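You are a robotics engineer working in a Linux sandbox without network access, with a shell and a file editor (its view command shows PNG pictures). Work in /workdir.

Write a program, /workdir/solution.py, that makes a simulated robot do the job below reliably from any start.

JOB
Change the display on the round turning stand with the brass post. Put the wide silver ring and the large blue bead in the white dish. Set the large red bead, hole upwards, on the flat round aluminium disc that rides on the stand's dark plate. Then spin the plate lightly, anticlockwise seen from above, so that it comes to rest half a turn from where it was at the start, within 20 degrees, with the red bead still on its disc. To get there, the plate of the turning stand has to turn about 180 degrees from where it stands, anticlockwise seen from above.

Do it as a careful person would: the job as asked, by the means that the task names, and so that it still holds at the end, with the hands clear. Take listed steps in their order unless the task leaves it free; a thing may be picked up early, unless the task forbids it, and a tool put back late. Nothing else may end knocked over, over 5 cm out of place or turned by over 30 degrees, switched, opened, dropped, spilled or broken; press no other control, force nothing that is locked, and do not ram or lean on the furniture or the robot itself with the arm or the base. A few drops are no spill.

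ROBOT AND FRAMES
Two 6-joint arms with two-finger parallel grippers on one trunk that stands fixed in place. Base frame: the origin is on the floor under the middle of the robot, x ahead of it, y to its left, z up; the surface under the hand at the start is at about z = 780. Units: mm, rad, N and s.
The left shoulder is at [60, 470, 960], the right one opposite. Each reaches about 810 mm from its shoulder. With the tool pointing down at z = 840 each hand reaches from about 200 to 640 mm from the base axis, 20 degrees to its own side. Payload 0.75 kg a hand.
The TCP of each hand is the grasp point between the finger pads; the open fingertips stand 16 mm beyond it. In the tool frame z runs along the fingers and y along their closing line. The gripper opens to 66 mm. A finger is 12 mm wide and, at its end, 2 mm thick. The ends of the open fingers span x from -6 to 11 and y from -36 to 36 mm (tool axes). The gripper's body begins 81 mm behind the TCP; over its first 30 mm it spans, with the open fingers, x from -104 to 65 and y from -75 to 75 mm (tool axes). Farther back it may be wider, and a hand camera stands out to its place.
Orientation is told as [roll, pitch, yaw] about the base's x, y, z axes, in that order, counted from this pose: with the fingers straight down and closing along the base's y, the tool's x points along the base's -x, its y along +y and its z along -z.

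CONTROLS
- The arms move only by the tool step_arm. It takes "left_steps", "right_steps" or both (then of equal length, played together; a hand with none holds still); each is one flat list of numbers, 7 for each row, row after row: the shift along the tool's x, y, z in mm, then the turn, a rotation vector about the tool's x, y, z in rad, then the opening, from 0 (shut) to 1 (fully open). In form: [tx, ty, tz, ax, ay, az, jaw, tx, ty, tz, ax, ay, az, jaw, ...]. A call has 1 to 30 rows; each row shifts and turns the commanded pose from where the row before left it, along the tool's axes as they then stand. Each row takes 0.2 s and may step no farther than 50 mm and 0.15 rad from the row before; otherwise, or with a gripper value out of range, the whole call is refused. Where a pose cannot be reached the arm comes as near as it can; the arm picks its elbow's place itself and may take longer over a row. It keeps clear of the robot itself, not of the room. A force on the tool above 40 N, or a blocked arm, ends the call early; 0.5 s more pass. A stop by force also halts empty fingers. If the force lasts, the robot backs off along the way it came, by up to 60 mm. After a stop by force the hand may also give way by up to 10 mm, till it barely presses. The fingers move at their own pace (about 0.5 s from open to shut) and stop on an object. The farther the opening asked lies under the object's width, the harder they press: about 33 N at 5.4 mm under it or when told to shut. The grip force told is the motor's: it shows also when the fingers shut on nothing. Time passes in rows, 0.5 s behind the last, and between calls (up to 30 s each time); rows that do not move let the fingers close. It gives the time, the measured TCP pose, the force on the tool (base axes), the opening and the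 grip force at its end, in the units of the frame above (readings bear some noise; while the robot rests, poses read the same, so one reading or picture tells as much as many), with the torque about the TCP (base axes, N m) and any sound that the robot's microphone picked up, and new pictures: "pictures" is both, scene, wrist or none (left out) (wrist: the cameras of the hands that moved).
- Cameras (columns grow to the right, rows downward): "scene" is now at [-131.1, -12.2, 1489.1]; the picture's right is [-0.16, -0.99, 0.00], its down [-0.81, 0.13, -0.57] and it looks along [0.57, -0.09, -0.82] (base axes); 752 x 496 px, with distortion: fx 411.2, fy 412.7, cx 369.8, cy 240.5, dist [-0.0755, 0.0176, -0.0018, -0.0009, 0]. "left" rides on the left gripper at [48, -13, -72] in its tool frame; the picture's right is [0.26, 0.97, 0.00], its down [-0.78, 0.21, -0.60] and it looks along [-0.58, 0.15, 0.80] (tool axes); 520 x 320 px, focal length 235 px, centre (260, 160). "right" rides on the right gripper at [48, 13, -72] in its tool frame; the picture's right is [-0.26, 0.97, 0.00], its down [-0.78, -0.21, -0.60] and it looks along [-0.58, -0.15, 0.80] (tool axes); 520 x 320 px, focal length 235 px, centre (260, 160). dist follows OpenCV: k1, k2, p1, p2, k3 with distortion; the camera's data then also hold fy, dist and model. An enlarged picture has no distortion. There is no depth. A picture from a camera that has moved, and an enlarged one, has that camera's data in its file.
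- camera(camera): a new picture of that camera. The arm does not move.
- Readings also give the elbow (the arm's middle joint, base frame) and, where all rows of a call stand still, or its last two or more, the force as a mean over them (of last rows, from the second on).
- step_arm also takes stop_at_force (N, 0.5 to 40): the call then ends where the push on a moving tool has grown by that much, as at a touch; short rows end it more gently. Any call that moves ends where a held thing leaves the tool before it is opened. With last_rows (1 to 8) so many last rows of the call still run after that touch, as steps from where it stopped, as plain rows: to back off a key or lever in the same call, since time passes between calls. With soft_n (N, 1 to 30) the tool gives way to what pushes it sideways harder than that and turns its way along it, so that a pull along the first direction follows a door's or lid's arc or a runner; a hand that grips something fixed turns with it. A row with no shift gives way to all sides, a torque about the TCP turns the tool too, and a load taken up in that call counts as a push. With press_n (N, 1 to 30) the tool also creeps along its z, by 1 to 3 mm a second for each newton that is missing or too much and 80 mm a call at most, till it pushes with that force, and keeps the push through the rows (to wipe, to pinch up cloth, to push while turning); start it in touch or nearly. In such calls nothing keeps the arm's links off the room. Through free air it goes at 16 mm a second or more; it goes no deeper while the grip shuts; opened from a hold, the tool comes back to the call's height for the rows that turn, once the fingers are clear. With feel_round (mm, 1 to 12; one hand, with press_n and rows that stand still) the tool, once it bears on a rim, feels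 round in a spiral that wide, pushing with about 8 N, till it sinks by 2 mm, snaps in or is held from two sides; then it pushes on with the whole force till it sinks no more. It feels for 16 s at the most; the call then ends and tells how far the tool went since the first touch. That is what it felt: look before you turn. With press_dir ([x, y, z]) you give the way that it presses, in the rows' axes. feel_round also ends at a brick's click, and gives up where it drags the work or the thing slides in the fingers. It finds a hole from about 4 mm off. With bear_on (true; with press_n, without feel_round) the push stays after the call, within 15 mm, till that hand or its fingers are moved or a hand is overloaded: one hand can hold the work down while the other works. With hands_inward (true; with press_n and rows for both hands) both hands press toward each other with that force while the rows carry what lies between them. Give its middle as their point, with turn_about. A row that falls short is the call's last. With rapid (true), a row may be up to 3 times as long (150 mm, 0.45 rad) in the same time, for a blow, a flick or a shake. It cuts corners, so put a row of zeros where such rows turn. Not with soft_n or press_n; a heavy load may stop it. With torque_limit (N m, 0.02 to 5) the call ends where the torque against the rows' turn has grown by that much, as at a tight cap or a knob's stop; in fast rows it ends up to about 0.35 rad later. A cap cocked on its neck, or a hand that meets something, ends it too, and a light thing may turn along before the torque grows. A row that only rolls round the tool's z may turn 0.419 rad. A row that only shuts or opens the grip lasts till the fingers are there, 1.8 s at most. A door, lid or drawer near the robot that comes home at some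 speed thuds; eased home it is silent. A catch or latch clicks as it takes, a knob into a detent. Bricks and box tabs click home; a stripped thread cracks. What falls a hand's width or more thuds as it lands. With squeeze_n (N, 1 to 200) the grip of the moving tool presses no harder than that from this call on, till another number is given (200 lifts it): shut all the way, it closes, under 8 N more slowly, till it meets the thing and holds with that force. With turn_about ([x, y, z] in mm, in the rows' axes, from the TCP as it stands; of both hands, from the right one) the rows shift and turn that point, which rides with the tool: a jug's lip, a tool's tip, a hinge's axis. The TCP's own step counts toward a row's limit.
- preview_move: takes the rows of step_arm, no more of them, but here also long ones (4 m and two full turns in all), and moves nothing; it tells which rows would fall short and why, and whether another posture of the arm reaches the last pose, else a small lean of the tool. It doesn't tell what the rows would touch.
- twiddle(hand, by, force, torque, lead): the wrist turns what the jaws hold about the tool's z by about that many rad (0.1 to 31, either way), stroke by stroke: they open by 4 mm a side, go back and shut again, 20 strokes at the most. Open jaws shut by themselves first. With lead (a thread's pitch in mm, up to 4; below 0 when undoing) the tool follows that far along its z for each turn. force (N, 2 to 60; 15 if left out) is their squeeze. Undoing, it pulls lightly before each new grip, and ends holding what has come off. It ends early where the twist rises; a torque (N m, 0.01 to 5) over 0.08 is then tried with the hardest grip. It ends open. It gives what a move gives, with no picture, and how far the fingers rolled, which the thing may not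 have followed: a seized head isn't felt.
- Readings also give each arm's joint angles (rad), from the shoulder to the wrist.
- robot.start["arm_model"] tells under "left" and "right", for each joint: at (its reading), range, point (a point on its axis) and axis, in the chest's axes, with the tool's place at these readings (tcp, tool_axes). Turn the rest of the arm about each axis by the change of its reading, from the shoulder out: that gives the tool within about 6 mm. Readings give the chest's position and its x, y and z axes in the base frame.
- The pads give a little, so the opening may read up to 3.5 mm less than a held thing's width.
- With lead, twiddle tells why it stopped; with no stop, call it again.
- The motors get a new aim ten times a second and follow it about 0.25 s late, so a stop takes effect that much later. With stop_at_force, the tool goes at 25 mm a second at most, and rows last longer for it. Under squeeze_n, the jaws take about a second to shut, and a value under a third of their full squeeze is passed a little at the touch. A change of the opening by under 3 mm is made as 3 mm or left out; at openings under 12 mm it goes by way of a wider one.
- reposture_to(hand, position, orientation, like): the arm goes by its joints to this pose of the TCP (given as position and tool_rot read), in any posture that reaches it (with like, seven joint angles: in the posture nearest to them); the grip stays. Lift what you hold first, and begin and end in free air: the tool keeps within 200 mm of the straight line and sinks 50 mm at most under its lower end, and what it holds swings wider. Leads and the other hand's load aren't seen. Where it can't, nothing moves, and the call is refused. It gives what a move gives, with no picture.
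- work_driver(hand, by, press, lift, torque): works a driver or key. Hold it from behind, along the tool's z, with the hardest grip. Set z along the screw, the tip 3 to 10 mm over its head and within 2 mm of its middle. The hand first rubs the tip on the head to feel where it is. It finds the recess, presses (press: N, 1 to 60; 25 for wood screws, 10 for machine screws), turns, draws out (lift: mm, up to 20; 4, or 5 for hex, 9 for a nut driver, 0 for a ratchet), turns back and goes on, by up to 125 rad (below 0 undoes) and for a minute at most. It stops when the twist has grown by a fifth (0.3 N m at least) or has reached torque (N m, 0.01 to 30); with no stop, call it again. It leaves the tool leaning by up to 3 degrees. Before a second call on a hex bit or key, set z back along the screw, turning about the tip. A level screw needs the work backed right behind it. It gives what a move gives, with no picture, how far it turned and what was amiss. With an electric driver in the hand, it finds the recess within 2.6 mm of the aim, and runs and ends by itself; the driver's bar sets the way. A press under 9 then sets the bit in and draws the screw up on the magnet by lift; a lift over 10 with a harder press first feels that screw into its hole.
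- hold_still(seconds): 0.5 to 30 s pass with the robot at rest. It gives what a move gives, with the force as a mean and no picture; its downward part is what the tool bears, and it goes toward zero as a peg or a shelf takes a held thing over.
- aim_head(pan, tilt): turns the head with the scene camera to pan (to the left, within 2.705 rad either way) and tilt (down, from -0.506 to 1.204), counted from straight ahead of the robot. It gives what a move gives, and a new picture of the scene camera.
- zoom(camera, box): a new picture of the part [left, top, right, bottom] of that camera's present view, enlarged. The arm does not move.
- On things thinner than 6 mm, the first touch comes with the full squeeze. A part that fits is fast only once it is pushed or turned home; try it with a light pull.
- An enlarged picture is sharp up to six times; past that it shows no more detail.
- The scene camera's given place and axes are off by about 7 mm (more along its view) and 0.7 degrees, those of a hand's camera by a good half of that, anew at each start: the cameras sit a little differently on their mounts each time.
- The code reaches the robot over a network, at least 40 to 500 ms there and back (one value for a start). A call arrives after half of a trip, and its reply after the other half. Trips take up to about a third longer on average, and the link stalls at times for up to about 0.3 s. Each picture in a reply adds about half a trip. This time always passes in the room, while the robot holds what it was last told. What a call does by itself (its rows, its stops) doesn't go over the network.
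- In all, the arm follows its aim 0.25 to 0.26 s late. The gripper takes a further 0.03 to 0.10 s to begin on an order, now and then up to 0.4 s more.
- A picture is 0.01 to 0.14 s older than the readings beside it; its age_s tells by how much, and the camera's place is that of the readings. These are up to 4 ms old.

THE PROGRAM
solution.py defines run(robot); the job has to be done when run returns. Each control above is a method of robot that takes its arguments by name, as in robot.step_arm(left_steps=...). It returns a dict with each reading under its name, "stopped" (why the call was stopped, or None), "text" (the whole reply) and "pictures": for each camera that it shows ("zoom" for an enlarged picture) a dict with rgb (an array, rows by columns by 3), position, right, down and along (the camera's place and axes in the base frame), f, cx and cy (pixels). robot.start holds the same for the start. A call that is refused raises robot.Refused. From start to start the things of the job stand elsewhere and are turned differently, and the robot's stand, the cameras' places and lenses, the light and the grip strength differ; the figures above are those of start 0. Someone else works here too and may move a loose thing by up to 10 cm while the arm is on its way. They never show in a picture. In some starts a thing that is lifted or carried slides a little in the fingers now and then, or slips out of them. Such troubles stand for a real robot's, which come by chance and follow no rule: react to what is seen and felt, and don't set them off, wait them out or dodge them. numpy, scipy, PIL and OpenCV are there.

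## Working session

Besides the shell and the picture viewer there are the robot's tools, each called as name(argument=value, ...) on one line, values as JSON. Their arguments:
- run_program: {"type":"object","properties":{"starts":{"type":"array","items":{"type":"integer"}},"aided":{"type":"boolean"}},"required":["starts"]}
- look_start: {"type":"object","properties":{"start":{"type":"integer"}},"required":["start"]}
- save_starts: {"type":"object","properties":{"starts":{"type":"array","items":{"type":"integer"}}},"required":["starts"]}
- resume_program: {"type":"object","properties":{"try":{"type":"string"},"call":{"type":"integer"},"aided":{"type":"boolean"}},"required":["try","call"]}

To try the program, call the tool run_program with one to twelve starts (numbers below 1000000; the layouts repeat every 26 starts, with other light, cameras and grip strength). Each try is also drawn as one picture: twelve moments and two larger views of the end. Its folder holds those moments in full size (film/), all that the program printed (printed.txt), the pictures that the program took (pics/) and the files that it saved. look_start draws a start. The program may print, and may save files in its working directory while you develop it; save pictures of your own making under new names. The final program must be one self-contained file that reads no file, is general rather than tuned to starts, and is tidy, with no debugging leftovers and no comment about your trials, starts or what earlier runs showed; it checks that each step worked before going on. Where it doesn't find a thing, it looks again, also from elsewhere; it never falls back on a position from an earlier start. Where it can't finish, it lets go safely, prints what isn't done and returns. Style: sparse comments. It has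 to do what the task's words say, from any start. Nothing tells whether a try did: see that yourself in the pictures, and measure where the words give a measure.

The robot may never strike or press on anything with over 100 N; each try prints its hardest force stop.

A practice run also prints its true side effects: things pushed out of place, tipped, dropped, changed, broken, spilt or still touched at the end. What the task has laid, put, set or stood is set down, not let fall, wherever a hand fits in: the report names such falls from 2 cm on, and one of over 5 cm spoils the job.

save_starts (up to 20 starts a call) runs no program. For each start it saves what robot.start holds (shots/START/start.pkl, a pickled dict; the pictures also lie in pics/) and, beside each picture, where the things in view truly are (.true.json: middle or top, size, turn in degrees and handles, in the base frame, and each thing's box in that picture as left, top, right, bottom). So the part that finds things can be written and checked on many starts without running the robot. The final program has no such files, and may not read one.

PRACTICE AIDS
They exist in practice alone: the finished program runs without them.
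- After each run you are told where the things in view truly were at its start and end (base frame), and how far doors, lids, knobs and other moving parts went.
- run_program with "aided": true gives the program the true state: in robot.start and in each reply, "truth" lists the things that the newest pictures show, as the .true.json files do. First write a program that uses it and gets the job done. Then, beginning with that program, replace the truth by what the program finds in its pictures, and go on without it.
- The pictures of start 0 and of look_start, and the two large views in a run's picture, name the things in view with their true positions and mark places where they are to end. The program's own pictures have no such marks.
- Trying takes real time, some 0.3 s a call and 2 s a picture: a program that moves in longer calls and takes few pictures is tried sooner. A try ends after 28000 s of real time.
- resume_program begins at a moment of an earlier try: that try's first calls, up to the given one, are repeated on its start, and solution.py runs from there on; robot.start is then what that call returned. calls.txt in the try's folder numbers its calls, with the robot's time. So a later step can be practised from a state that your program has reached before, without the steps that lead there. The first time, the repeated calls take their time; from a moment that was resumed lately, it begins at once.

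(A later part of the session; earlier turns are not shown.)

```bash
cd /workdir; cat src/f_job.py
```

```text
# ---------------------------------------------------------------- the job

class Job:
    def __init__(self, robot):
        self.robot, self.bench = robot, Bench()
        self.places = self.bench.places
        self.hands = [Hand(robot, name) for name in ("left", "right")]
        self.head_poses = collections.deque(HEAD_POSES)
        self.first_grain, self.turned, self.doubted = None, 0.0, []

    def travel(self, hand, goal):
        way = route(self.bench, hand, hand.pose(), goal, max(hand.opening, hand.jaw), hand.held)
        if way is None:
            raise Setback("no free way is within reach")
        hand.move(*way, step=22.0 if hand.held else 32.0)

    def park(self, hand):
        pose, goal = hand.pose(), np.array([280, 340 * hand.sign, 960, 0.3, 0, np.pi])
        if pose[2] < OVER_Z - 10 and "stand" in self.places:
            self.travel(hand, goal)
        elif norm(pose[:3] - goal[:3]) > 40:
            hand.move(goal, step=35.0)

    def hider(self, hand):
        return lambda view, points: hand.hides(view, points) | self.bench.covered(view, points)

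    def look(self, hand, target, leeway=8.0, least=12):
        """Fit the hand's errors and the target's place to a new picture; returns its view if it shows the target."""
        picture, root, bench, hidden = hand.snap(), np.linalg.cholesky(hand.doubt), self.bench, self.hider(hand)
        view = hand.view(picture)

        def shown(name):
            points, pixels = trace(view, bench.outline(view, name, self.places[name]))[:2]
            return np.sum(view.holds(pixels) & ((points - view.position) @ view.axes[:, 2] > 30)) > 12

        def vagueness(name):
            far = apart(self.places[name], self.places["stand"])
            return 0.3 if name == "stand" else 1.0 + 0.012 * far + 1.5 * (name == target)

        names = [target] + [name for name in self.places if name != target and shown(name)]
        spread = np.r_[np.ones(12), np.repeat([vagueness(name) for name in names], 2)]

        def model(x):
            seen_by = hand.view(picture, hand.errors + root @ x[:12])
            places = [self.places[name] + at(shift, 0) for name, shift in zip(names, x[12:].reshape(-1, 2))]
            return seen_by, [o for name, place in zip(names, places) for o in bench.outline(seen_by, name, place)]

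        def pixel(x):
            return model(x)[0].project(self.places[target] + at(x[12:], 0))

        own, x = len(bench.outline(view, target, self.places[target])), np.zeros(len(spread))
        slopes = np.stack([(pixel(0.01 * s) - pixel(x)) / 0.01 for s in np.diag(spread)], 1)
        reach = min(leeway * view.scale(self.places[target]), 100)
        shift = best_shift(view, model(x)[1][:own], reach, max(reach / 16, 1.0), hidden)
        x = spread * (slopes.T @ np.linalg.solve(slopes @ slopes.T + np.eye(2), shift))
        x, covariance, counts = fit(model, spread, 8, hidden, x)
        agree, visible = counts[:own].sum(axis=0)
        if agree < max(0.5 * visible, least):
            return None
        hand.errors, hand.doubt = hand.errors + root @ x[:12], root @ covariance[:12, :12] @ root.T
        if target != "stand":
            self.places[target] = self.places[target] + at(x[12:], 0)
        return hand.view(picture)

    def confirm(self, hand, target, leeway=8.0):
        if self.look(hand, target, leeway) is None:
            raise Setback(WORDS[target] + " is not seen where it was")

    def scan(self, hand, seeking=False):
        """Look at the stand from several sides, to learn the arm's errors and to find what the head can't see."""
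        stand = self.places["stand"]
        home = hand.home_side(stand)
        for turn, height in ((-0.45, OVER_Z), (0.5, OVER_Z - 20), (-0.9, OVER_Z), (0.0, OVER_Z + 45)):
            if hand.sightings >= 2 and not (seeking and self.bench.missing()):
                return
            if not hand.lens_known:
                hand.find_lens()
            side = home + turn * hand.sign
            pose = np.r_[at(stand + 85 * heading(side), height), 0.15, 0, side]
            while hand.stretch(pose) > REACH - 15:
                pose = pose + np.r_[5 * heading(home), 0.015, 0, 0]
            hand.jaw = 66.0
            hand.move(pose, step=32.0)
            view = self.look(hand, "stand", 15.0 if hand.sightings else 55.0, 45)
            if view is not None:
                hand.sightings += 1
                if seeking:
                    self.bench.find_missing(Eye(self.robot, hand.name, view, self.hider(hand)))
        if hand.sightings < 2:
            raise Setback("the hand's camera does not find the stand")

    def survey(self):
        """Find everything anew, with the head's camera and, where that isn't enough, with those of the hands."""
        pan, tilt = self.head_poses[0]
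        view = View(self.robot.aim_head(pan=pan, tilt=tilt)["pictures"]["scene"])
        eye = Eye(self.robot, "scene", view, self.bench.covered)
        self.places.clear()
        self.bench.find_missing(eye)
        unsure = {name: self.places.pop(name) for name in self.doubted if name in self.places}
        for hand in sorted(self.hands, key=lambda hand: hand.sightings < 2):
            if self.bench.missing() and "stand" in self.places:
                self.scan(hand, seeking=True)
                self.park(hand)
        self.places.update(unsure | self.places)
        for name in ("stand", "dish", "disc", "red"):
            if name not in self.places:
                self.head_poses.rotate()
                raise Setback(WORDS[name] + " is not in sight")
        self.measure_turn(eye)
        if self.places["disc"][2] < PLATE_Z:
            raise Unfinished("the disc is not on the plate")

    def measure_turn(self, eye):
        grain = felt_grain(eye.close(self.places["stand"], RADIUS["stand"]), self.places["stand"])
        if self.first_grain is None:
            self.first_grain = grain
        angle, likeness = turn_between(self.first_grain, grain)
        if likeness < 0.1:
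            self.head_poses.rotate()
            raise Setback("the plate's turn can't be made out")
        self.turned = wrap(angle - 0.7 * TURN) + 0.7 * TURN

    def pick(self, hand, name, pose):
        """Take hold of the thing; returns where it lies."""
        def aim():
            return grip_pose(name, self.places[name], pose[3], pose[5])

        self.scan(hand)
        hand.jaw = OPEN[name]
        self.travel(hand, backed(aim(), APPROACH))
        self.confirm(hand, name, 12.0)
        hand.move(backed(aim(), 26), step=10.0)
        self.confirm(hand, name)
        hand.settle(lifted(aim(), 7))
        if self.places[name][2] < TABLE_Z + 10:
            height = hand.lower(lifted(aim(), -GAP[name]))
            if height > HALF[name] + 3:
                raise Setback("a finger came down on something")
            hand.correct_height(-height)
            hand.move(lifted(aim(), 6))
        self.confirm(hand, name)
        hand.settle(lifted(aim(), 0 if GAP[name] else 4))
        if not GAP[name]:
            hand.lower(aim())
        hand.set_jaw(0.0, squeeze_n=20)
        if not hand.holds(name):
            raise Setback("the fingers missed " + WORDS[name])
        hand.held = name
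        return self.places.pop(name)

    def check_hold(self, hand):
        if not hand.holds(hand.held):
            raise Setback(WORDS[hand.held] + " slipped out")

    def place(self, hand, base, spot, pose):
        """Set the held thing down at `spot`, which moves along with the thing `base`."""
        name, offset = hand.held, spot - self.places[base]

        def aim():
            return grip_pose(name, self.places[base] + offset, pose[3], pose[5])

        hand.move(raised(hand.pose(), CARRY_Z), step=8.0)
        self.check_hold(hand)
        self.travel(hand, at_height(aim(), CARRY_Z))
        self.check_hold(hand)
        (self.look if base == "stand" else self.confirm)(hand, base, 10.0)
        hand.settle(lifted(aim(), 8))
        self.look(hand, base, 4.0)
        hand.settle(lifted(aim(), 6), 2.0)
        self.check_hold(hand)
        hand.lower(aim())
        hand.move(hand.pose())
        self.places[name] = self.places[base] + offset
        self.let_go(hand)

    def let_go(self, hand):
        hand.held = None
        if hand.jaw == 0:
            hand.set_jaw(hand.opening + 13.5)
        if hand.pose()[2] < OVER_Z - 10:
            hand.move(backed(hand.pose(), 35), step=10.0)

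    def transfer(self, option):
        _, hand, name, take, base, spot, leave = option
        try:
            origin = self.pick(hand, name, take)
        except Setback:
            hand.failed_grips.append(take)
            raise
        try:
            self.place(hand, base, spot, leave)
        except Setback:
            hand.wait(6)
            hand.failed_grips.append(leave if hand.holds(name) else take)
            for spot, pose in ((origin, take), (self.bench.resting(name, hand.pose()[:3]), hand.pose())):
                if hand.held and hand.holds(name):
                    with contextlib.suppress(Setback):
                        self.place(hand, "stand", spot, pose)
            raise
        self.park(hand)

    def spin(self, angle):
        """Twirl the knob and let go while it turns, so that the plate runs out by itself."""
        stand = self.places["stand"]
        hand = min(self.hands, key=lambda hand: apart(hand.shoulder, stand) - 10 * (hand.sightings > 1))
        self.scan(hand)
        way, sweep, home = np.sign(angle), abs(angle) + EARLY_RELEASE, hand.home_side(stand)
        lean = np.clip((apart(hand.shoulder + hand.errors[6:9], stand) - 560) / WRIST_BACK, 0, 0.09)

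        def over(height, extra=0.0, side=home - way * sweep / 2):
            pose = np.r_[at(stand, height), (lean + extra) * heading(side - home)[:2], side]
            return pose + np.r_[TIP[0] * attitude(pose)[:, 0], 0, 0, 0]

        hand.jaw = 46.0
        hand.move(over(OVER_Z, 0.15), step=32.0)
        self.confirm(hand, "stand")
        hand.settle(over(KNOB_TOP + 8, 0.03), 2.0)
        self.look(hand, "stand", 4.0)
        hand.settle(over(KNOB_TOP - 14))
        hand.set_jaw(0.0, squeeze_n=10)
        if abs(hand.opening - 2 * KNOB_R) > 3:
            raise Setback("the fingers missed the knob")
        rolls = [sweep % TWIRL] + [TWIRL] * int(sweep // TWIRL)
        hand.roll([(way * roll, 0.0) for roll in rolls] + [(way * min(0.2, sweep / 4), 46.0), (0.0, 46.0)])
        hand.move(over(OVER_Z, 0.15, hand.pose()[5]), step=10.0)
        self.park(hand)

    def withdraw(self):
        """Open the hands and get them clear, whatever has happened."""
        for hand in self.hands:
            for _ in range(3):
                try:
                    self.let_go(hand)
                    self.park(hand)
                    break
                except Setback as setback:
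                    print("While drawing back:", setback)
            hand.forget()

    def advance(self):
        """Look, then take the next step; False when none is left."""
        self.survey()
        for names in (("ring", "blue"), ("red",)):
            waiting = [name for name in names if name in self.places and not self.bench.in_place(name)]
            if not waiting:
                continue
            option = plan(self.bench, self.hands, waiting)
            if option:
                self.doubted = [option.name]
                self.transfer(option)
                self.doubted = []
            elif not self.doubted:
                self.doubted = waiting
                raise Setback("no grip is free for " + WORDS[waiting[0]])
            elif self.turned < TURN / 3 and (waiting[0] == "red" or self.places[waiting[0]][2] > PLATE_Z):
                print("Turning the plate a little, to bring", WORDS[waiting[0]], "within reach")
                self.spin(TURN / 4)
            else:
                raise Unfinished("no hand can move " + WORDS[waiting[0]])
            return True
        if abs(TURN - self.turned) > TURN_TOLERANCE:
            self.spin(TURN - self.turned)
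            return True
        return False

    def work(self):
        self.withdraw()
        for _ in range(20):
            try:
                if not self.advance():
                    return
            except Setback as setback:
                print("Looking again, because", setback)
                self.withdraw()
        raise Unfinished("too many steps went wrong")

    def undone(self):
        goals = {"ring": "in the dish", "blue": "in the dish", "red": "upright on the disc"}
        left = ["%s is not seen %s" % (WORDS[name], goals[name]) for name in goals if not self.bench.in_place(name)]
        if abs(TURN - self.turned) > TURN_TOLERANCE:
            left.append("the plate was last seen turned by %.0f degrees" % np.degrees(self.turned))
        return left


def run(robot):
    job = Job(robot)
    try:
        job.work()
    except (Unfinished, robot.Refused) as reason:
        print("Stopped, because", reason)
        job.withdraw()
    left = job.undone()
    print("Not done: " + "; ".join(left) if left else "Done; the plate turned %.0f degrees." % np.degrees(job.turned))
```

```bash
cd /workdir; cat src/a_head.py src/b_vision.py
```

```text
"""Change the display on the turning stand, then spin its plate half a turn."""
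import collections
import contextlib
import itertools

import cv2
import numpy as np
from scipy.spatial.transform import Rotation

TABLE_Z, PLATE_Z, DISH_RIM_Z, DISH_FLOOR_Z = 780.0, 812.0, 804.0, 788.0
FELT_R, POST_R, KNOB_R, KNOB_LOW, KNOB_TOP = 70.3, 5.0, 12.0, 881.0, 905.0
RADIUS = {"stand": 75.0, "dish": 55.0, "disc": 19.0, "ring": 14.0, "blue": 9.0, "red": 9.0}
HALF = {"disc": 1.5, "ring": 3.0, "blue": 7.0, "red": 7.0}
WORDS = {"stand": "the turning stand", "dish": "the white dish", "disc": "the aluminium disc",
         "ring": "the silver ring", "blue": "the blue bead", "red": "the red bead"}
CLUTTER_BEHIND, CLUTTER_Z = 152.0, 872.0
BODY_X, BODY_Z = 180.0, 820.0

OPEN = {"ring": 40.0, "blue": 31.0, "red": 31.0}
GAP = {"ring": 0.0, "blue": 2.0, "red": 2.0}
HELD = {"ring": (23.5, 31.0), "blue": (11.0, 20.5), "red": (11.0, 20.5)}
STEEP = {"ring": 14.0, "blue": 8.0, "red": 8.0}
PITCHES = (-0.3, -0.15, 0.0, 0.15, 0.3, 0.45, 0.6, 0.75)
APPROACH, CARRY_Z, EMPTY_Z, OVER_Z = 55.0, 830.0, 850.0, 935.0
TWIRL, EARLY_RELEASE = 0.449, 0.12
TURN, TURN_TOLERANCE = np.pi, np.radians(16)
HEAD_POSES = ((0.0, 0.95), (0.25, 1.05), (-0.25, 0.85))

TIP, TIP_HALF, WRIST_BACK, REACH = np.array([4.0, 0.0, 16.0]), 5.08, 216.0, 578.0
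UP = np.array([0.0, 0.0, 1.0])
DOWNWARD = np.diag([-1.0, 1.0, -1.0])
JOINTS = [0, 1, 3, 4, 5, 6]

WARM, GREY = np.array([1.0, 0.0, -0.8]), np.array([0.33, 0.34, 0.33])
BLUE, RED, PALE = np.array([-1.0, 0.2, 0.8]), np.array([1.0, -1.0, 0.0]), np.array([-0.3, 0.0, 1.0])

# Seen from above, a thing has more of its colour at the first radius than at the others.
PATTERNS = {"stand": (-WARM, 65, 73), "dish": (PALE, 50, 61), "disc": (GREY, 16, 22), "red": (RED, 5, 14),
            "blue": (BLUE, 5, 14), "ring": (3 * GREY, 11, 7.7, 14.2)}
# The range of a thing's red over its green and over its blue.
TINTS = {"disc": (0.6, 1.35), "ring": (0.6, 1.35), "red": (1.5, np.inf), "blue": (0.0, 0.75)}


class Unfinished(Exception):
    """The job cannot go on."""


class Setback(Exception):
    """A step went wrong; look again and repeat it."""


def rot(vector):
    return cv2.Rodrigues(np.asarray(vector, float))[0]


def rotvec(matrix):
    return Rotation.from_matrix(matrix).as_rotvec()


def norm(v):
    return np.linalg.norm(v, axis=-1)


def apart(a, b):
    return norm(a[..., :2] - b[..., :2])


def unit(v):
    return v / np.maximum(norm(v), 1e-9)[..., None]


def at(point, z):
    return np.array([point[0], point[1], z], float)


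def heading(angle):
    return np.stack([np.cos(angle), np.sin(angle), np.zeros_like(angle)], -1)


def bearing(v):
    return float(np.arctan2(v[1], v[0]))


def wrap(angle):
    return (angle + np.pi) % (2 * np.pi) - np.pi


# ---------------------------------------------------------------- pictures

class View:
    """A picture with its camera; the columns of `axes` are right, down and along."""

    def __init__(self, picture, position=None, axes=None):
        self.picture = picture
        self.rgb = picture["rgb"]
        self.position = np.array(picture["position"], float) if position is None else position
        self.axes = np.column_stack([picture[k] for k in ("right", "down", "along")]) if axes is None else axes
        self.focal = np.array([picture["f"], picture.get("fy", picture["f"])])
        self.centre = np.array([picture["cx"], picture["cy"]])
        self.size = np.array(self.rgb.shape[1::-1])

    def moved(self, change, pivot):
        turn = rot(change[3:6])
        return View(self.picture, pivot + change[:3] + turn @ (self.position - pivot), turn @ self.axes)

    def project(self, points):
        local = (np.asarray(points, float) - self.position) @ self.axes
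        xy = local[..., :2] / np.maximum(local[..., 2:], 1e-3)
        if self.picture.get("dist") is not None:
            k1, k2, p1, p2, k3 = self.picture["dist"]
            x, y = xy[..., 0], xy[..., 1]
            r2 = np.minimum(x * x + y * y, 2.5)
            gain = 1 + r2 * (k1 + r2 * (k2 + r2 * k3))
            xy = np.stack([x * gain + 2 * p1 * x * y + p2 * (r2 + 2 * x * x),
                           y * gain + 2 * p2 * x * y + p1 * (r2 + 2 * y * y)], -1)
        return self.centre + self.focal * xy

    def holds(self, pixels, margin=2.0):
        return np.all((pixels > margin) & (pixels < self.size - margin), axis=-1)

    def scale(self, point):
        return self.focal[0] / max((point - self.position) @ self.axes[:, 2], 1.0)

    def colours(self, pixels):
        if "smooth" not in self.picture:
            self.picture["smooth"] = cv2.GaussianBlur(self.rgb.astype(np.float32), (0, 0), 0.8)
        grid = np.clip(np.atleast_2d(pixels) - 0.5, -9, 9999).astype(np.float32)
        flat = grid.reshape(-1, grid.shape[-2], 2)
        seen = cv2.remap(self.picture["smooth"], flat, None, cv2.INTER_LINEAR, borderMode=cv2.BORDER_REPLICATE)
        return seen.reshape(pixels.shape[:-1] + (3,))

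    def plan(self, middle, half, step):
        """The picture laid on the level plane through `middle`: points, colours, visibility."""
        half = np.broadcast_to(half, 2)
        xs, ys = (np.arange(-h, h + step / 2, step) for h in half)
        points = middle + np.stack(np.broadcast_arrays(xs[:, None], ys[None], 0.0), -1)
        pixels = self.project(points)
        return points, self.colours(pixels), self.holds(pixels)


class Eye:
    """A camera at rest, with its whole view and the close-ups taken so far."""

    def __init__(self, robot, camera, wide, hidden):
        self.robot, self.camera, self.wide, self.hidden, self.close_ups = robot, camera, wide, hidden, []

    def close(self, point, radius):
        for view in self.close_ups:
            if view.holds(view.project(point), radius * view.scale(point)):
                return view
        half = self.wide.size / 2 / np.clip(2.4 / self.wide.scale(point), 1.1, 6)
        middle = np.clip(self.wide.project(point), half, self.wide.size - half)
        reply = self.robot.zoom(camera=self.camera, box=[float(v) for v in np.r_[middle - half, middle + half]])
        self.close_ups.append(View(reply["pictures"]["zoom"], self.wide.position, self.wide.axes))
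        return self.close_ups[-1]


# An outline is (points, tangents, colour weights, width). With no width it is an edge that has more of the
# colour on its left; else it is the middle of a band that has more of it than both sides.

def circle(middle, radius, colour, count=60, normal=UP, width=0.0):
    first = unit(np.cross(normal, [0.13, 0.99, 0.07]))
    second = np.cross(normal, first)
    angle = np.linspace(0, 2 * np.pi, count, endpoint=False)[:, None]
    return (middle + radius * (first * np.cos(angle) + second * np.sin(angle)),
            second * np.cos(angle) - first * np.sin(angle), colour, width)


def line(start, end, colour, count):
    share = np.linspace(0, 1, count + 2)[1:-1, None]
    return start + share * (end - start), np.tile(unit(end - start), (count, 1)), colour, 0.0


def bead_outline(view, middle, colour):
    toward = view.position - middle
    sine = RADIUS["red"] / norm(toward)
    points, *rest = circle(toward * sine ** 2, RADIUS["red"] * np.sqrt(1 - sine ** 2), colour, 48, unit(toward))
    points[:, 2] = np.clip(points[:, 2], -HALF["red"] - 0.3, HALF["red"] + 0.3)
    return [(middle + points, *rest)]


def shaft_outline(view, middle, radius, low, high, count):
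    toward = at(view.position - middle, 0)
    swing = np.arccos(min(radius / norm(toward), 0.99))
    one, other = (middle + radius * heading(bearing(toward) + s) for s in (swing, -swing))
    return [line(at(one, low), at(one, high), WARM, count), line(at(other, high), at(other, low), WARM, count)]


def stand_outline(view, middle):
    return ([circle(at(middle, PLATE_Z), FELT_R, -WARM, 112)]
            + shaft_outline(view, middle, POST_R, PLATE_Z + 3, KNOB_LOW, 16)
            + shaft_outline(view, middle, KNOB_R, KNOB_LOW + 1, KNOB_TOP - 1, 6))


def behind_post(eye, points, middle, margin=1.5):
    """Which of these points the post or its knob hides from the point `eye`."""
    hidden, ray = np.zeros(len(points), bool), points - eye
    for radius, low, high in ((POST_R, PLATE_Z, KNOB_LOW), (KNOB_R, KNOB_LOW, KNOB_TOP)):
        share = (ray[:, :2] @ (middle - eye)[:2]) / np.maximum(norm(ray[:, :2]) ** 2, 1e-6)
        drop = np.minimum(ray[:, 2], -1e-6)
        share = np.clip(share, (high + margin - eye[2]) / drop, (low - margin - eye[2]) / drop)
        near = apart(eye + share[:, None] * ray, middle) < radius + margin
        own = (apart(points, middle) < radius + 0.5) & (points[:, 2] >= low)
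        hidden |= near & (share > 0) & (share < 1) & ~own
    return hidden


def trace(view, outlines):
    """The outlines' points, their pixels and their outward directions in the picture."""
    points, tangents = (np.concatenate([o[i] for o in outlines]) for i in (0, 1))
    pixels = view.project(points)
    along = unit(view.project(points + 0.05 * tangents) - pixels)
    return points, pixels, np.stack([-along[:, 1], along[:, 0]], -1)


def contrast(view, outlines, pixels, outward, blur=1.0):
    """How strongly the picture shows the outlines at these pixels."""
    weights = np.concatenate([np.tile(o[2], (len(o[0]), 1)) for o in outlines])
    taps = np.concatenate([np.tile(np.array([-0.17, 0.17, -0.55, 0.55]) * o[3] * view.scale(o[0].mean(axis=0)) if o[3]
                                   else [-blur, -blur, blur, blur], (len(o[0]), 1)) for o in outlines])
    seen = [np.sum(view.colours(pixels + tap[:, None] * outward) * weights, -1) for tap in taps.T]
    return (seen[0] + seen[1] - seen[2] - seen[3]) / 2


def find_edges(view, outlines, pixels, outward, reach):
    """Offset and contrast of the best edge across each outline point."""
    offsets = np.arange(-np.ceil(reach), np.ceil(reach) + 0.01, 0.5)
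    fall = contrast(view, outlines, pixels + offsets[:, None, None] * outward, outward).T
    rows = np.arange(len(pixels))
    best = np.argmax((fall * np.exp(-0.5 * (offsets / reach) ** 2))[:, 1:-1], axis=1) + 1
    before, peak, after = (fall[rows, best + i] for i in (-1, 0, 1))
    shift = np.clip(0.5 * (before - after) / np.minimum(before - 2 * peak + after, -1e-6), -1.5, 1.5)
    return offsets[best] + 0.5 * shift, peak


def fit(model, spread, reach, hidden=None, start=None):
    """Fit model(x) -> (view, outlines) to the picture's edges; x has a normal prior about zero.

    Returns x, its covariance and, for each outline, how many points agree and how many are in view.
    """
    spread = np.asarray(spread, float)
    x = np.zeros(len(spread)) if start is None else np.array(start, float)
    for reach_now in (reach, 0.7 * reach, 0.5 * reach, 3.0, 2.0, 2.0):
        reach_now = max(reach_now, 2.0)
        view, outlines = model(x)
        points, pixels, outward = trace(view, outlines)
        used = view.holds(pixels, 3) & (view.colours(pixels).min(axis=-1) < 252)
        if hidden is not None:
            used &= ~hidden(view, points)
        offset, strength = find_edges(view, outlines, pixels, outward, reach_now)
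        trust = used * np.clip((strength - 3) / 12, 0, 1)
        slopes = np.stack([np.sum((trace(*model(x + 0.01 * s))[1] - pixels) * outward, 1) / 0.01
                           for s in np.diag(spread)], 1)
        step = np.zeros(len(x))
        for _ in range(6):
            weight = trust / (1 + ((offset - slopes @ step) / (0.3 * reach_now)) ** 2) ** 1.5
            information = slopes.T @ (slopes * weight[:, None]) + np.eye(len(x))
            step = np.linalg.solve(information, slopes.T @ (weight * offset) - x / spread)
        x = x + step * spread
    agrees = (trust > 0.3) & (np.abs(offset - slopes @ step) < 1.9)
    cuts = np.cumsum([len(o[0]) for o in outlines])[:-1]
    counts = np.array([[a.sum(), u.sum()] for a, u in zip(np.split(agrees, cuts), np.split(used, cuts))])
    return x, np.linalg.inv(information) * np.outer(spread, spread), counts


def best_shift(view, outlines, reach, step, hidden=None, blur=2.5):
    """The shift in pixels that best lays the outlines on the picture's edges."""
    points, pixels, outward = trace(view, outlines)
    span = np.arange(-reach, reach + 0.1, step)
    shifts = np.stack(np.meshgrid(span, span), -1).reshape(-1, 2)
    trial = pixels + shifts[:, None]
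    fall = contrast(view, outlines, trial, outward, blur)
    used = view.holds(trial, 3)
    if hidden is not None:
        used &= ~hidden(view, points)
    score = np.sum(np.tanh(fall / 35) * used, axis=1) * np.exp(-0.1 * (norm(shifts) / reach) ** 2)
    return shifts[np.argmax(score)]


def hole_direction(view, middle):
    """The direction of the dark spot on a red bead, or None if none shows."""
    toward = unit(view.position - middle)
    grid = np.stack(np.meshgrid(*[np.arange(-0.96, 0.97, 0.04)] * 2), -1).reshape(-1, 2)
    grid = grid[norm(grid) < 0.95]
    across = unit(np.cross(UP + 1e-3, toward))
    ways = grid @ [across, np.cross(toward, across)] + np.sqrt(1 - norm(grid) ** 2)[:, None] * toward
    spots = middle + HALF["red"] * ways
    around = np.array([circle(spot, 2.8, None, 8, way)[0] for spot, way in zip(spots, ways)])
    shade = view.colours(view.project(spots))[:, 0] / (view.colours(view.project(around))[..., 0].min(axis=1) + 1)
    return ways[np.argmin(shade)] if shade.min() < 0.75 else None


def has_tint(view, name, middle):
    colours = view.colours(view.project(circle(middle, PATTERNS[name][1], None, 24)[0])) + 1
    ratios = colours[:, :1] / colours[:, 1:]
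    return np.all((ratios > TINTS[name][0]) & (ratios < TINTS[name][1]), axis=1).mean() > 0.2


def felt_grain(view, middle):
    """The fine pattern of the plate's bare felt, by angle and radius."""
    points, colours, seen = view.plan(middle, 70, 0.5)
    level, inside = np.log(colours + 5), seen & (apart(points, middle) < FELT_R)
    bare = inside & (np.abs(level - np.median(level[inside], axis=0)).max(axis=-1) < 0.3)
    fine, coarse = (cv2.GaussianBlur(level.mean(axis=-1), (0, 0), blur) for blur in (1.6, 3.5))
    grain = np.sign(fine - coarse) * cv2.erode(bare.astype(np.uint8), np.ones((13, 13)))
    flags = cv2.INTER_LINEAR | cv2.WARP_FILL_OUTLIERS
    grain = cv2.warpPolar(grain.astype(np.float32), (140, 720), (140, 140), 140, flags) * np.sqrt(np.arange(140))
    return grain / max(np.linalg.norm(grain), 1e-9)


def turn_between(before, after):
    """The anticlockwise turn that best lays one grain on the other, and how alike they then are."""
    likeness = np.fft.irfft(np.sum(np.fft.rfft(before, axis=0) * np.fft.rfft(after, axis=0).conj(), axis=1))
    return 2 * np.pi * np.argmax(likeness) / len(likeness), likeness.max()


# ---------------------------------------------------------------- the hand's shape, about its fingertips

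def hand_distance(points, opening, lens):
    """Rough distance from points (tool axes, from the middle of the fingertips) to the hand."""
    x, y, back = points[..., 0], np.abs(points[..., 1]) - opening / 2, -points[..., 2]

    def outside(*excess):
        excess = np.stack(excess, -1)
        return norm(np.maximum(excess, 0)) + np.minimum(excess.max(-1), 0)

    rise = np.clip(back, 0, 70)
    finger = outside(0.93 * (np.abs(x) - 5.5 - 0.39 * rise),
                     np.maximum(0.11 * rise - y, 0.9 * (y - 2 - np.minimum(0.48 * rise, 29))), -back)
    rail = outside(np.abs(x + 2) - 38, np.abs(points[..., 1]) - 75, 97 - back)
    block = outside(np.abs(x + 70) - 36, np.abs(points[..., 1]) - 26, 97 - back)
    camera = norm(points - (lens + [5, 0, -7])) - 14
    return np.minimum(np.minimum(finger, rail), np.minimum(block, camera)), finger


def finger_outline(opening):
    outlines = []
    for side in (-1, 1):
        corners = np.array([[9.4, 14.3, -25], [5.06, 1.62, 0], [5.08, 0, 0], [-5.08, 0, 0], [-18.7, 3.95, -35]])
        corners = (corners + [0, opening / 2 - 0.12, 0]) * [1, side, 1]
        for i, count in ((0, 20), (2, 14), (3, 20)):
            ends = corners[i:i + 2][::side]
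            outlines.append(line(ends[0], ends[1], -GREY, count))
    return outlines
```

```bash
cd /workdir; cat src/c_hand.py src/e_plan.py src/x_dbg.py src/x_drop.py; cat t11.py show.sh lib.sh
```

```text
# ---------------------------------------------------------------- arms
# A pose is (x, y, z, pitch, roll, side): the middle of the fingertips, the hand's lean toward its
# camera and across that, and the compass angle at which the camera sits.

def attitude(pose):
    return rot(UP * pose[5]) @ rot([0, pose[3], 0]) @ rot([pose[4], 0, 0]) @ np.diag([1.0, -1.0, -1.0])


def backed(pose, distance):
    return pose - np.r_[attitude(pose)[:, 2] * distance, 0, 0, 0]


def at_height(pose, height):
    return np.r_[pose[:2], height, pose[3:]]


def raised(pose, height):
    return at_height(pose, max(height, pose[2]))


def lifted(pose, distance):
    return pose + np.r_[UP * distance, 0, 0, 0]


def between(start, end, step=20.0, turn=0.11):
    count = max(norm(end[:3] - start[:3]) / step, norm(end[3:] - start[3:]) / turn, 1)
    return list(np.linspace(start, end, int(np.ceil(count)) + 1)[1:])


class Chain:
    def __init__(self, model, chest):
        self.zero, self.limits = np.array(model["at"])[JOINTS], np.array(model["range"])[JOINTS]
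        self.points, self.axes = np.array(model["point"])[JOINTS] + chest, unit(np.array(model["axis"])[JOINTS])
        self.tcp, self.tool = np.array(model["tcp"]) + chest, rot(rotvec(np.array(model["tool_axes"]).T))

    def forward(self, joints):
        turn, shift, points, axes = np.eye(3), np.zeros(3), [], []
        for axis, point, angle in zip(self.axes, self.points, joints - self.zero):
            points.append(turn @ point + shift)
            axes.append(turn @ axis)
            step = rot(axis * angle)
            shift, turn = shift + turn @ (point - step @ point), turn @ step
        tcp = turn @ self.tcp + shift
        return tcp, turn @ self.tool, np.vstack([np.cross(axes, tcp - points).T, 200 * np.transpose(axes)])

    def inverse(self, tcp, tool, joints):
        for _ in range(40):
            place, turn, slopes = self.forward(joints)
            miss = np.r_[tcp - place, 200 * cv2.Rodrigues(tool @ turn.T)[0][:, 0]]
            if norm(miss) < 0.005:
                return joints
            step = np.linalg.solve(slopes.T @ slopes + np.eye(6), slopes.T @ miss)
            joints = joints + step * min(1, 0.3 / np.abs(step).max())
        return None


class Hand:
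    """An arm whose true pose is estimated: joint offsets, a shift of its base and one of its fingertips."""

    def __init__(self, robot, name):
        self.robot, self.name, self.sign = robot, name, 1 if name == "left" else -1
        self.chain = Chain(robot.start["arm_model"][name], np.array(robot.start["chest position"]))
        self.shoulder = self.chain.points[1]
        self.sag, self.slack = np.array([0, 3, 1, 1, 2, 0]) / 1000, np.array([3, 18, 6, 3, 4, 4]) / 1000
        along, right = unit(np.array([-0.5773, 0.1535 * self.sign, 0.802])), np.array([0.257 * self.sign, 0.9664, 0])
        self.lens = np.array([48.0, -13.0 * self.sign, -71.7]) - TIP
        self.lens_axes = np.column_stack([right, np.cross(along, right), along])
        self.jaw, self.held, self.lens_known, self.failed_grips = 66.0, None, False, []
        self.forget()
        self.read(robot.start)
        self.command = self.joints

    def forget(self):
        self.errors, self.sightings = np.zeros(12), 0
        self.doubt = np.diag(np.r_[0.02, 0.03, 0.04, 0.05, 0.05, 0.04, 11, 11, 5, 1, 1, 1] ** 2)

    def read(self, reply):
        tool = Rotation.from_euler("xyz", reply[self.name + "_tool_rot"]).as_matrix() @ DOWNWARD
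        coarse = np.array(reply[self.name + "_joint angles"])[JOINTS]
        slopes = self.chain.forward(coarse)
        miss = np.r_[reply[self.name + "_position"] - slopes[0], 200 * rotvec(tool @ slopes[1].T)]
        self.joints = coarse + np.linalg.solve(slopes[2].T @ slopes[2] + 400 * np.eye(6), slopes[2].T @ miss)
        self.opening = reply[self.name + "_opening"]

    def frame(self, errors=None):
        errors = self.errors if errors is None else errors
        tcp, tool, _ = self.chain.forward(self.joints + errors[:6])
        return tcp + errors[6:9] + tool @ (TIP + errors[9:]), tool

    def pose(self):
        tip, tool = self.frame()
        side, pitch, roll = Rotation.from_matrix(tool @ np.diag([1.0, -1.0, -1.0])).as_euler("ZYX")
        guess = np.pi + self.sign * (self.joints[5] - self.joints[0])
        return np.r_[tip, pitch, roll, guess + wrap(side - guess)]

    def joints_for(self, pose, seed=None, margin=0.0):
        """The joint readings that bring the fingertips to this pose, clear of limits and singular postures."""
        if seed is None:
            waist = -self.sign * bearing(pose[:3] - self.shoulder)
            seed = np.array([waist, 0.5, 1.3, 0.0, 1.3, waist + self.sign * (pose[5] - np.pi)])
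        tool = attitude(pose)
        tcp = pose[:3] - self.errors[6:9] - tool @ (TIP + self.errors[9:])
        joints = self.chain.inverse(tcp, tool, seed + self.errors[:6])
        if joints is None:
            return None
        joints = joints - self.errors[:6]
        room = np.minimum(joints - self.chain.limits[:, 0], self.chain.limits[:, 1] - joints)
        return joints if min(room.min(), joints[2] - 0.3, joints[4] - 0.03) > margin else None

    def follows(self, poses, margin):
        joints = None
        for pose in poses:
            joints = self.joints_for(pose, joints, margin)
            if joints is None:
                return False
        return True

    def home_side(self, point):
        return bearing(self.shoulder - point) % (2 * np.pi)

    def stretch(self, pose):
        return norm(backed(pose, WRIST_BACK)[:3] - self.errors[6:9] - self.shoulder)

    def steps(self, rows):
        return {self.name + "_steps": [float(v) for row in rows for v in row]}

    def step(self, rows, **options):
        reply = self.robot.step_arm(**self.steps(rows), **options)
        self.read(reply)
        if reply["stopped"]:
            self.command = self.joints
            raise Setback("a move was stopped: %s" % reply["stopped"])
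        return reply

    def row(self, start, end):
        (start, tool, _), (end, goal, _) = self.chain.forward(start), self.chain.forward(end)
        return np.r_[tool.T @ (end - start), rotvec(tool.T @ goal), self.jaw / 66]

    def play(self, commands):
        """Go through these joint commands, unless the robot foresees that it would fall short."""
        aims = []
        for start, end in zip([self.command] + commands, commands):
            row = self.row(start, end)
            aims += list(np.linspace(start, end, int(max(norm(row[:3]) / 46, norm(row[3:6]) / 0.14)) + 2)[1:])
        for begin in range(0, len(aims), 30):
            part = aims[begin:begin + 30]
            rows = [self.row(start, end) for start, end in zip([self.command] + part, part)]
            if "fall short" in self.robot.preview_move(**self.steps(rows))["text"]:
                raise Setback("the arm would fall short")
            self.command = part[-1]
            self.step(rows)

    def move(self, *poses, step=20.0, free=True):
        """Follow straight lines through the poses, leading each joint by its friction."""
        path, goals = [self.pose()], [self.joints]
        for pose in poses:
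            path += between(path[-1], pose, step)
        for pose in path[1:]:
            goals.append(self.joints_for(pose, goals[-1]))
            if goals[-1] is None:
                raise Setback("a pose is out of reach")
        last, ways, commands = self.joints, np.zeros(6), []
        for goal in goals[1:]:
            going = np.abs(goal - last) > 0.0012
            ways, last = np.where(going, np.sign(goal - last), ways), np.where(going, goal, last)
            commands.append(last - self.sag + ways * self.slack)
        self.play(commands + commands[-1:] * 2 + [last - self.sag])
        if norm(self.pose()[:3] - path[-1][:3]) > 25:
            self.command = self.joints - self.sag
            raise Setback("the arm did not follow")
        miss = np.clip(self.joints - last, -0.01, 0.01) * np.abs(ways) * free
        self.sag = self.sag + miss * [0.2, 0.45, 0.25, 0.15, 0.15, 0.15]
        self.slack = self.slack - miss * ways * [0.05, 0.35, 0.1, 0.02, 0.02, 0.02]
        travel = np.abs(np.diff(goals, axis=0)).sum()
        self.doubt = self.doubt + np.diag(np.r_[[0.0007] * 6, [0.2] * 3, 0, 0, 0] ** 2) * (0.1 + min(travel, 3))

    def settle(self, pose, within=1.2):
        for _ in range(4):
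            self.move(pose, step=10.0)
            if norm(self.pose()[:3] - pose[:3]) < within:
                break

    def lower(self, pose):
        """Go down until something bears the hand; returns how far above the pose that is."""
        for depth in (4, 7, 10, 14):
            self.move(lifted(pose, -depth), step=6.0, free=False)
            height = self.pose()[2] - pose[2]
            if height + depth > 3.2:
                return height
        raise Setback("nothing bears the hand")

    def roll(self, turns):
        """Quick turns of the wrist, each (angle anticlockwise from above, opening)."""
        self.step([[0, 0, 0, 0, 0, -angle, width / 66] for angle, width in turns], rapid=True)
        self.jaw = turns[-1][1]
        self.command = self.command + np.r_[np.zeros(5), self.sign * sum(angle for angle, _ in turns)]

    def correct_height(self, change):
        slopes = np.array([self.frame(self.errors + 1e-4 * e)[0][2] - self.frame()[0][2] for e in np.eye(12)]) / 1e-4
        gain = self.doubt @ slopes / (slopes @ self.doubt @ slopes + 0.5)
        self.errors, self.doubt = self.errors + gain * change, self.doubt - np.outer(gain, slopes @ self.doubt)

    def wait(self, rows, **options):
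        return self.step([np.r_[np.zeros(6), self.jaw / 66]] * rows, **options)

    def set_jaw(self, width, **options):
        self.jaw = width
        return self.wait(2, **options)

    def snap(self):
        return self.wait(1, pictures="wrist")["pictures"][self.name]

    def holds(self, name):
        return HELD[name][0] < self.opening < HELD[name][1]

    def view(self, picture, errors=None):
        tip, tool = self.frame(errors)
        return View(picture, tip + tool @ self.lens, tool @ self.lens_axes)

    def hides(self, view, points):
        """Which of these points the fingers hide from the hand's camera."""
        rays = (points - view.position) @ view.axes @ self.lens_axes.T
        depths = np.array([0.0, -4, -10, -18, -30, -45, -60]) - self.lens[2]
        passing = self.lens + rays[:, None] * np.minimum(depths / np.maximum(rays[:, 2:], 1e-3), 1)[..., None]
        hidden = hand_distance(passing, self.opening, self.lens)[1].min(axis=1) < 1.2
        if self.held:
            hidden |= norm(np.cross(unit(rays), [0, 0, -3] - self.lens)) < RADIUS[self.held] + 3
        return hidden

    def find_lens(self):
        """Place the camera on the hand by the outline of the fingertips."""
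        self.set_jaw(46.0)
        picture = self.robot.zoom(camera=self.name, box=[150, 50, 370, 185])["pictures"]["zoom"]
        view, outlines, origin = View(picture, self.lens, self.lens_axes), finger_outline(self.opening), np.zeros(3)
        fits = []
        for farther in (-12, -6, 0, 6, 12):
            start = np.r_[farther * unit(self.lens), 0, 0, 0]
            trial = view.moved(start, origin)
            start[:3] -= view.axes[:, :2] @ best_shift(trial, outlines, 72, 3, blur=4) / trial.scale(origin)
            fits.append(fit(lambda x: (view.moved(x, origin), outlines), [4] * 3 + [0.005] * 3, 12, start=start))
        change, _, counts = max(fits, key=lambda result: result[2][:, 0].sum())
        self.lens_known = counts[:, 0].sum() > max(0.75 * counts[:, 1].sum(), 50) and counts[:, 0].min() > 2
        if self.lens_known:
            found = view.moved(change, origin)
            self.lens, self.lens_axes = found.position, found.axes
        return self.lens_known


# ---------------------------------------------------------------- planning

Transfer = collections.namedtuple("Transfer", "merit hand name take base spot leave")


def grip_pose(name, middle, pitch, side):
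    """The pose that takes a thing between the fingertips, their lower corners just over its ground."""
    above = HALF[name] - GAP[name] - TIP_HALF * abs(np.sin(pitch))
    aside = above * np.tan(pitch) + (8 - HALF[name]) * np.sin(pitch)
    return np.r_[middle - above * UP - aside * heading(side), pitch, 0, side]


def room(hand, poses, opening, obstacles, held=None):
    """The least room that the hand, and what it holds, have in these poses."""
    points, margins = obstacles
    poses = np.array(poses)
    close = apart(points[:, None], poses[:, :3]).min(axis=1) < 170
    if not close.any():
        return 100.0
    local = np.array([(points[close] - pose[:3]) @ attitude(pose) for pose in poses])
    distance = hand_distance(local, opening, hand.lens)[0]
    if held:
        offset = points[close] - (poses[:, None, :3] + (HALF[held] - GAP[held]) * UP)
        excess = np.stack([norm(offset[..., :2]) - RADIUS[held], np.abs(offset[..., 2]) - HALF[held]], -1)
        distance = np.minimum(distance, norm(np.maximum(excess, 0)))
    return float((distance - np.broadcast_to(margins, close.shape)[close]).min())


def grips(bench, hand, name, middle, pitches, sides=None):
    """For each pitch, the best (merit, pose) that takes or leaves the thing at this place."""
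    home, obstacles, best = hand.home_side(middle), bench.obstacles(name, middle[2] - HALF[name]), {}
    body = np.array([[BODY_X - x, middle[1] + y, BODY_Z] for x in (0, 30, 60) for y in range(-90, 91, 10)]), 0
    turns = np.radians(np.arange(-150, 151, 15)) if sides is None else wrap(np.array(sides) - home)
    for pitch, turn in itertools.product(pitches, turns):
        pose = grip_pose(name, middle, pitch, home + turn)
        way = [pose, at_height(pose, CARRY_Z), backed(pose, 30), backed(pose, APPROACH)]
        stretch = max(hand.stretch(p) for p in way)
        if stretch > REACH or abs(turn) > 2.7:
            continue
        space = room(hand, way, OPEN[name], obstacles)
        merit = min(space, 7) - 0.4 * abs(turn) - 0.04 * max(stretch - 540, 0) - STEEP[name] * (pitch - 0.1) ** 2
        merit -= 0.2 * max(25 - room(hand, [lifted(pose, -8)], OPEN[name], body), 0)
        for failed in hand.failed_grips:
            merit -= 3 if apart(pose, failed) < 12 and abs(wrap(pose[5] - failed[5])) < 0.4 else 0.3
        if space <= 0 or merit <= best.get(pitch, (-np.inf,))[0]:
            continue
        blind = any(behind_post(p[:3] + attitude(p) @ hand.lens, middle[None], bench.places["stand"], 2.5)[0]
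                    for p in way)
        if not blind and hand.follows([pose, way[-1]], 0.12):
            best[pitch] = merit, pose
    return best


def route(bench, hand, start, goal, opening, held):
    """Poses that lead round the post from start to goal, or None."""
    first, last = (raised(pose, CARRY_Z if held else EMPTY_Z) for pose in (start, goal))
    mean, obstacles, detours = (first + last) / 2, bench.obstacles(held), [[]]
    for angle, reach, like in itertools.product(np.arange(12) * np.pi / 6, (80, 105, 130), (first, mean, last)):
        detours.append([np.r_[at(bench.places["stand"] + reach * heading(angle), mean[2]), like[3:]]])
    if not held:
        detours += [[raised(mean, OVER_Z)], [raised(first, OVER_Z), raised(last, OVER_Z)]]
    wanted = min(room(hand, [first, last], opening, obstacles, held) + 1, 14)
    best, best_merit = None, -np.inf
    for way in sorted(([first] + detour + [last] for detour in detours), key=length):
        if wanted - 0.01 * length(way) < best_merit + 0.3:
            break
        poses = [p for a, b in zip(way, way[1:]) for p in between(a, b, 12.0)]
        if max(hand.stretch(p) for p in poses) < REACH + 12:
            space = min(room(hand, poses, opening, obstacles, held), wanted)
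            merit = space - 0.01 * length(way)
            if space > min(wanted - 3, 2) and merit > best_merit and hand.follows(poses, 0.06):
                best, best_merit = way + [goal], merit
    return best


def length(way):
    return norm(np.diff(way, axis=0)[:, :3]).sum()


def transfers(bench, hand, name):
    """The ways in which this hand can bring a thing to its goal, or to a relay spot on the table."""
    place, stand = bench.places[name], bench.places["stand"]
    pitches, sides = PITCHES, None
    if bench.lying(name):
        goals = [("stand", place)]
        pitches, sides = (-0.45,) + PITCHES, bearing(bench.hole) + np.array([0, np.pi])
    elif name == "red":
        goals = [("disc", bench.places["disc"])]
    else:
        goals = [("dish", bench.places["dish"] + (27.5 - RADIUS[name]) * heading(a))
                 for a in np.radians(np.arange(0, 360, 45))]
    relays = [stand + 118 * heading(a) for a in np.radians(np.arange(105, 256, 25))]
    relays = [("stand", spot) for spot in relays if spot[0] > 255 and bench.gap(spot) > 28]
    takes = grips(bench, hand, name, place, pitches, sides)
    for index, (base, spot) in enumerate(goals + relays if takes else []):
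        spot = bench.resting(name, spot)
        crowding = max(RADIUS[name] + 8 - bench.gap(spot, name, "stand", "dish", "disc"), 0)
        leaves = grips(bench, hand, name, spot, pitches)
        for (one, take), (other, leave) in itertools.product(takes.values(), leaves.values()):
            merit = min(one, other) + 0.1 * (one + other) - crowding
            if index >= len(goals):
                merit -= 4 + 0.02 * apart(spot, goals[0][1]) + 10 * (place[2] < PLATE_Z)
            if bench.lying(name):
                upright = abs((attitude(leave) @ attitude(take).T @ bench.hole)[2])
                yield Transfer(merit - 20 * np.arccos(min(upright, 1)), hand, name, take, base, spot, leave)
            elif take[3] == leave[3]:
                yield Transfer(merit, hand, name, take, base, spot, leave)


def plan(bench, hands, names):
    options = [option for hand in hands for name in names for option in transfers(bench, hand, name)]
    for option in sorted(options, key=lambda option: -option.merit)[:40]:
        if route(bench, option.hand, option.take, option.leave, OPEN[option.name], option.name):
            return option
    return None


import pickle
NAMES={'wide silver ring':'ring','large blue ceramic bead':'blue','large red ceramic bead':'red','aluminium pendant blank':'disc','trinket dish':'dish','plate of the turning stand':'stand'}
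np.set_printoptions(precision=1,suppress=True,linewidth=220)
_print=print
def print(*a):
    with open('log.txt','a') as f: _print(*a,file=f)
    if str(a[0])[:4] in('Done','Not ','Look','Stop','Whil','! st','! so','! le','! pr'): _print(*a)
COUNT=itertools.count(); LAST={}; TRUTH={}
class Spy:
    def __init__(s,r): s.r=r; s.start=r.start; s.Refused=r.Refused; s.calls=0
    def __getattr__(s,k):
        def f(**a):
            o=getattr(s.r,k)(**a); s.calls+=1; s.clock=o.get('clock',getattr(s,'_c',0) if '_c' in s.__dict__ else 0); s._c=s.clock
            TRUTH.update({NAMES[t['name']]:t for t in o.get('truth',[]) if t['name'] in NAMES})
            if k=='preview_move' and 'every row' not in o['text']: print('! preview',s.calls,o['text'][:250])
            if o.get('stopped'): print('! stopped call',s.calls,o['stopped'],'|',o['text'][:300].replace('\n',' '))
            elif k=='step_arm' and ('thud' in o['text'] or 'sound' in o['text'].lower()): print('! sound',s.calls,[l for l in o['text'].split('\n') if 'thud' in l or 'sound' in l.lower()])
            return o
        return f
def wrapped(owner,name,after):
    old=getattr(owner,name) if not isinstance(owner,dict) else owner[name]
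    def f(*a,**k):
        r=old(*a,**k); after(r,*a,**k); return r
    owner.__setitem__(name,f) if isinstance(owner,dict) else setattr(owner,name,f)
wrapped(globals(),'fit',lambda r,model,spread,reach,hidden=None,start=None: LAST.update(r=r,model=model,hidden=hidden))
_look=Job.look
def look(self,hand,target,*a):
    tip=hand.frame()[0]; p=self.places[target]; r=_look(self,hand,target,*a); k=next(COUNT)
    x,_,counts=LAST['r']; own=5 if target=='stand' else 1
    print(' look',k,hand.name[0],target,'OK' if r else 'FAILED',counts[:own].sum(0),'rest',counts[own:].sum(0),'tip',hand.frame()[0]-tip,'tgt',x[12:14],'call',self.robot.calls)
    return r
Job.look=look
def surveyed(r,job):
    out=[]
    for n,p in job.places.items():
        if n in TRUTH:
            t=np.array(TRUTH[n]['centre']); d=(p-t)[:2]
            if n=='stand': d0=d
            else: d=d-d0
            out.append(f"{n} {t.astype(int)} e{d}"+(f" tilt {TRUTH[n]['tilt']}" if TRUTH[n].get('tilt') else ''))
        else: out.append(f"{n} {p}")
    print('SEEN',*out,'hole %.0f'%np.degrees(np.arccos(min(1,abs(job.bench.hole[2])))),'turned %.1f'%np.degrees(job.turned),TRUTH.get('stand',{}).get('now'),'missing',job.bench.missing(),'call',job.robot.calls,'t',int(job.robot.clock))
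wrapped(Job,'survey',surveyed)
wrapped(globals(),'turn_between',lambda r,a,b: print(' grain %.2f'%r[1]))
wrapped(Bench,'find_missing',lambda r,b,eye: print('* missing after',eye.camera,b.missing()) if b.missing() else None)
wrapped(globals(),'plan',lambda o,*a: o and print('* plan',o.name,o.hand.name,'%.1f'%o.merit,o.take[:3],'p',o.take[3],int(np.degrees(o.take[5])),o.base,o.leave[:3],'p',o.leave[3],int(np.degrees(o.leave[5]))))
wrapped(Hand,'lower',lambda h,hand,pose: print(' lower %.1f'%h,(hand.pose()-pose)[:2]))
wrapped(Hand,'set_jaw',lambda r,hand,w,**k: print(' closed',hand.opening) if w==0 else None)
wrapped(Hand,'find_lens',lambda r,hand: print(' lens' if r else '! lens FAILED',hand.name,hand.lens))
MISS=[]
wrapped(Hand,'move',lambda r,hand,*p,**k: MISS.append(norm(hand.pose()[:3]-p[-1][:3])) if k.get('free',True) else None)
_run=run
def run(robot):
    _run(Spy(robot)); print('* misses',np.sort(MISS)[-4:],np.median(MISS))

_travel=Job.travel; DROPPED=set()
def travel(self,hand,goal):
    name=hand.held
    if name and name not in DROPPED:
        DROPPED.add(name)
        g=np.random.default_rng(int(abs(self.robot.start['left_position'][0])*100)+len(DROPPED))
        way=route(self.bench,hand,hand.pose(),goal,max(hand.opening,hand.jaw),name)
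        poses=[p for a,b in zip([hand.pose()]+way,way) for p in between(a,b,8.0)]
        k=int(g.uniform(0.1,0.8)*len(poses)); hand.move(*poses[2:k:3],poses[k],step=22.0)
        print('! drop',name,hand.pose()[:3]); hand.set_jaw(hand.opening+8); hand.set_jaw(0.0)
        raise Setback('dropped on purpose')
    _travel(self,hand,goal)
Job.travel=travel
import numpy as np,cv2,glob,sys,json,os,re
sys.path.insert(0,'/tmp')
import sol as S
from sol import *
np.set_printoptions(precision=1,suppress=True,linewidth=200)
def load(j):
    d=json.load(open(j)); d['rgb']=cv2.imread(j[:-5]+'.png')[...,::-1].copy(); return d
class Mock:
    def __init__(s,pics):
        s.wide=View(pics[0]); s.views=[View(p,s.wide.position,s.wide.axes) for p in pics[1:]]
    def close(s,point,radius):
        for k in (1,0.5):
            for v in s.views:
                if v.holds(v.project(point),radius*v.scale(point)*k): return v
        return s.wide
def groups(d):
    js=sorted(glob.glob(d+'/pics/*.json')); out=[]; cur=None
    for j in js:
        if j.endswith('scene.json') and not j.endswith('000_scene.json'): cur=[j]; out.append(cur)
        elif cur and j.endswith('zoom.json') and json.load(open(j))['position'][2]>1300: cur.append(j)
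    return out
LOG=[]
_fit=S.fit
def fit_(*a,**k):
    r=_fit(*a,**k); LOG.append(r[2].sum(0)); return r
S.fit=fit_
def one(g):
    b=Bench(); e=Mock([load(j) for j in g]); e.hidden=b.covered; res={}
    for n in PATTERNS:
        LOG.clear(); ok=b.find(e,n); col=None
        if ok and n in HALF:
            v=e.close(b.places[n],20); col=np.median(v.colours(v.project(circle(b.places[n],PATTERNS[n][1],None,24)[0])),0)
        res[n]=(ok,b.places.get(n),list(LOG),col)
    return g[0],res
if __name__=='__main__':
    from multiprocessing import Pool
    import pickle
    G=[g for d in sorted(glob.glob(sys.argv[1])) if os.path.isdir(d) for g in groups(d)]
    R=Pool(2).map(one,G); pickle.dump(R,open('/tmp/R.pkl','wb')); print(len(R))
    for f,res in R:
        for n,(ok,p,log,col) in res.items():
            if not ok or log[-1][0]<0.8*log[-1][1]: print(f[5:-11].replace('/pics',''),n,'OK' if ok else 'MISSING',p,*log)
    for n in HALF:
        C=np.array([r[n][3] for _,r in R if r[n][0]])
        print(n,'R/G',np.percentile(C[:,0]/C[:,1],[0,50,100])*100,'B/G',np.percentile(C[:,2]/C[:,1],[0,50,100])*100,'R/B',np.percentile(C[:,0]/C[:,2],[0,50,100])*100)
#!/bin/bash
# usage: show.sh NNN [pattern] [width]
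for d in runs/$1_start*; do echo "== $d"; grep -E "${2:-^(\*|!|SEEN|TRUE|Looking|While|Stopped|UNF|Trace|Not|Done|  File|[A-Za-z.]*Error)|FAILED}" $(find $d -name log.txt) | sed 's/  */ /g; s/\[ /[/g' | cut -c1-${3:-260}; done
#!/bin/bash
cat src/a_head.py src/b_vision.py src/c_hand.py src/d_bench.py src/e_plan.py src/f_job.py > /tmp/sol.py
```

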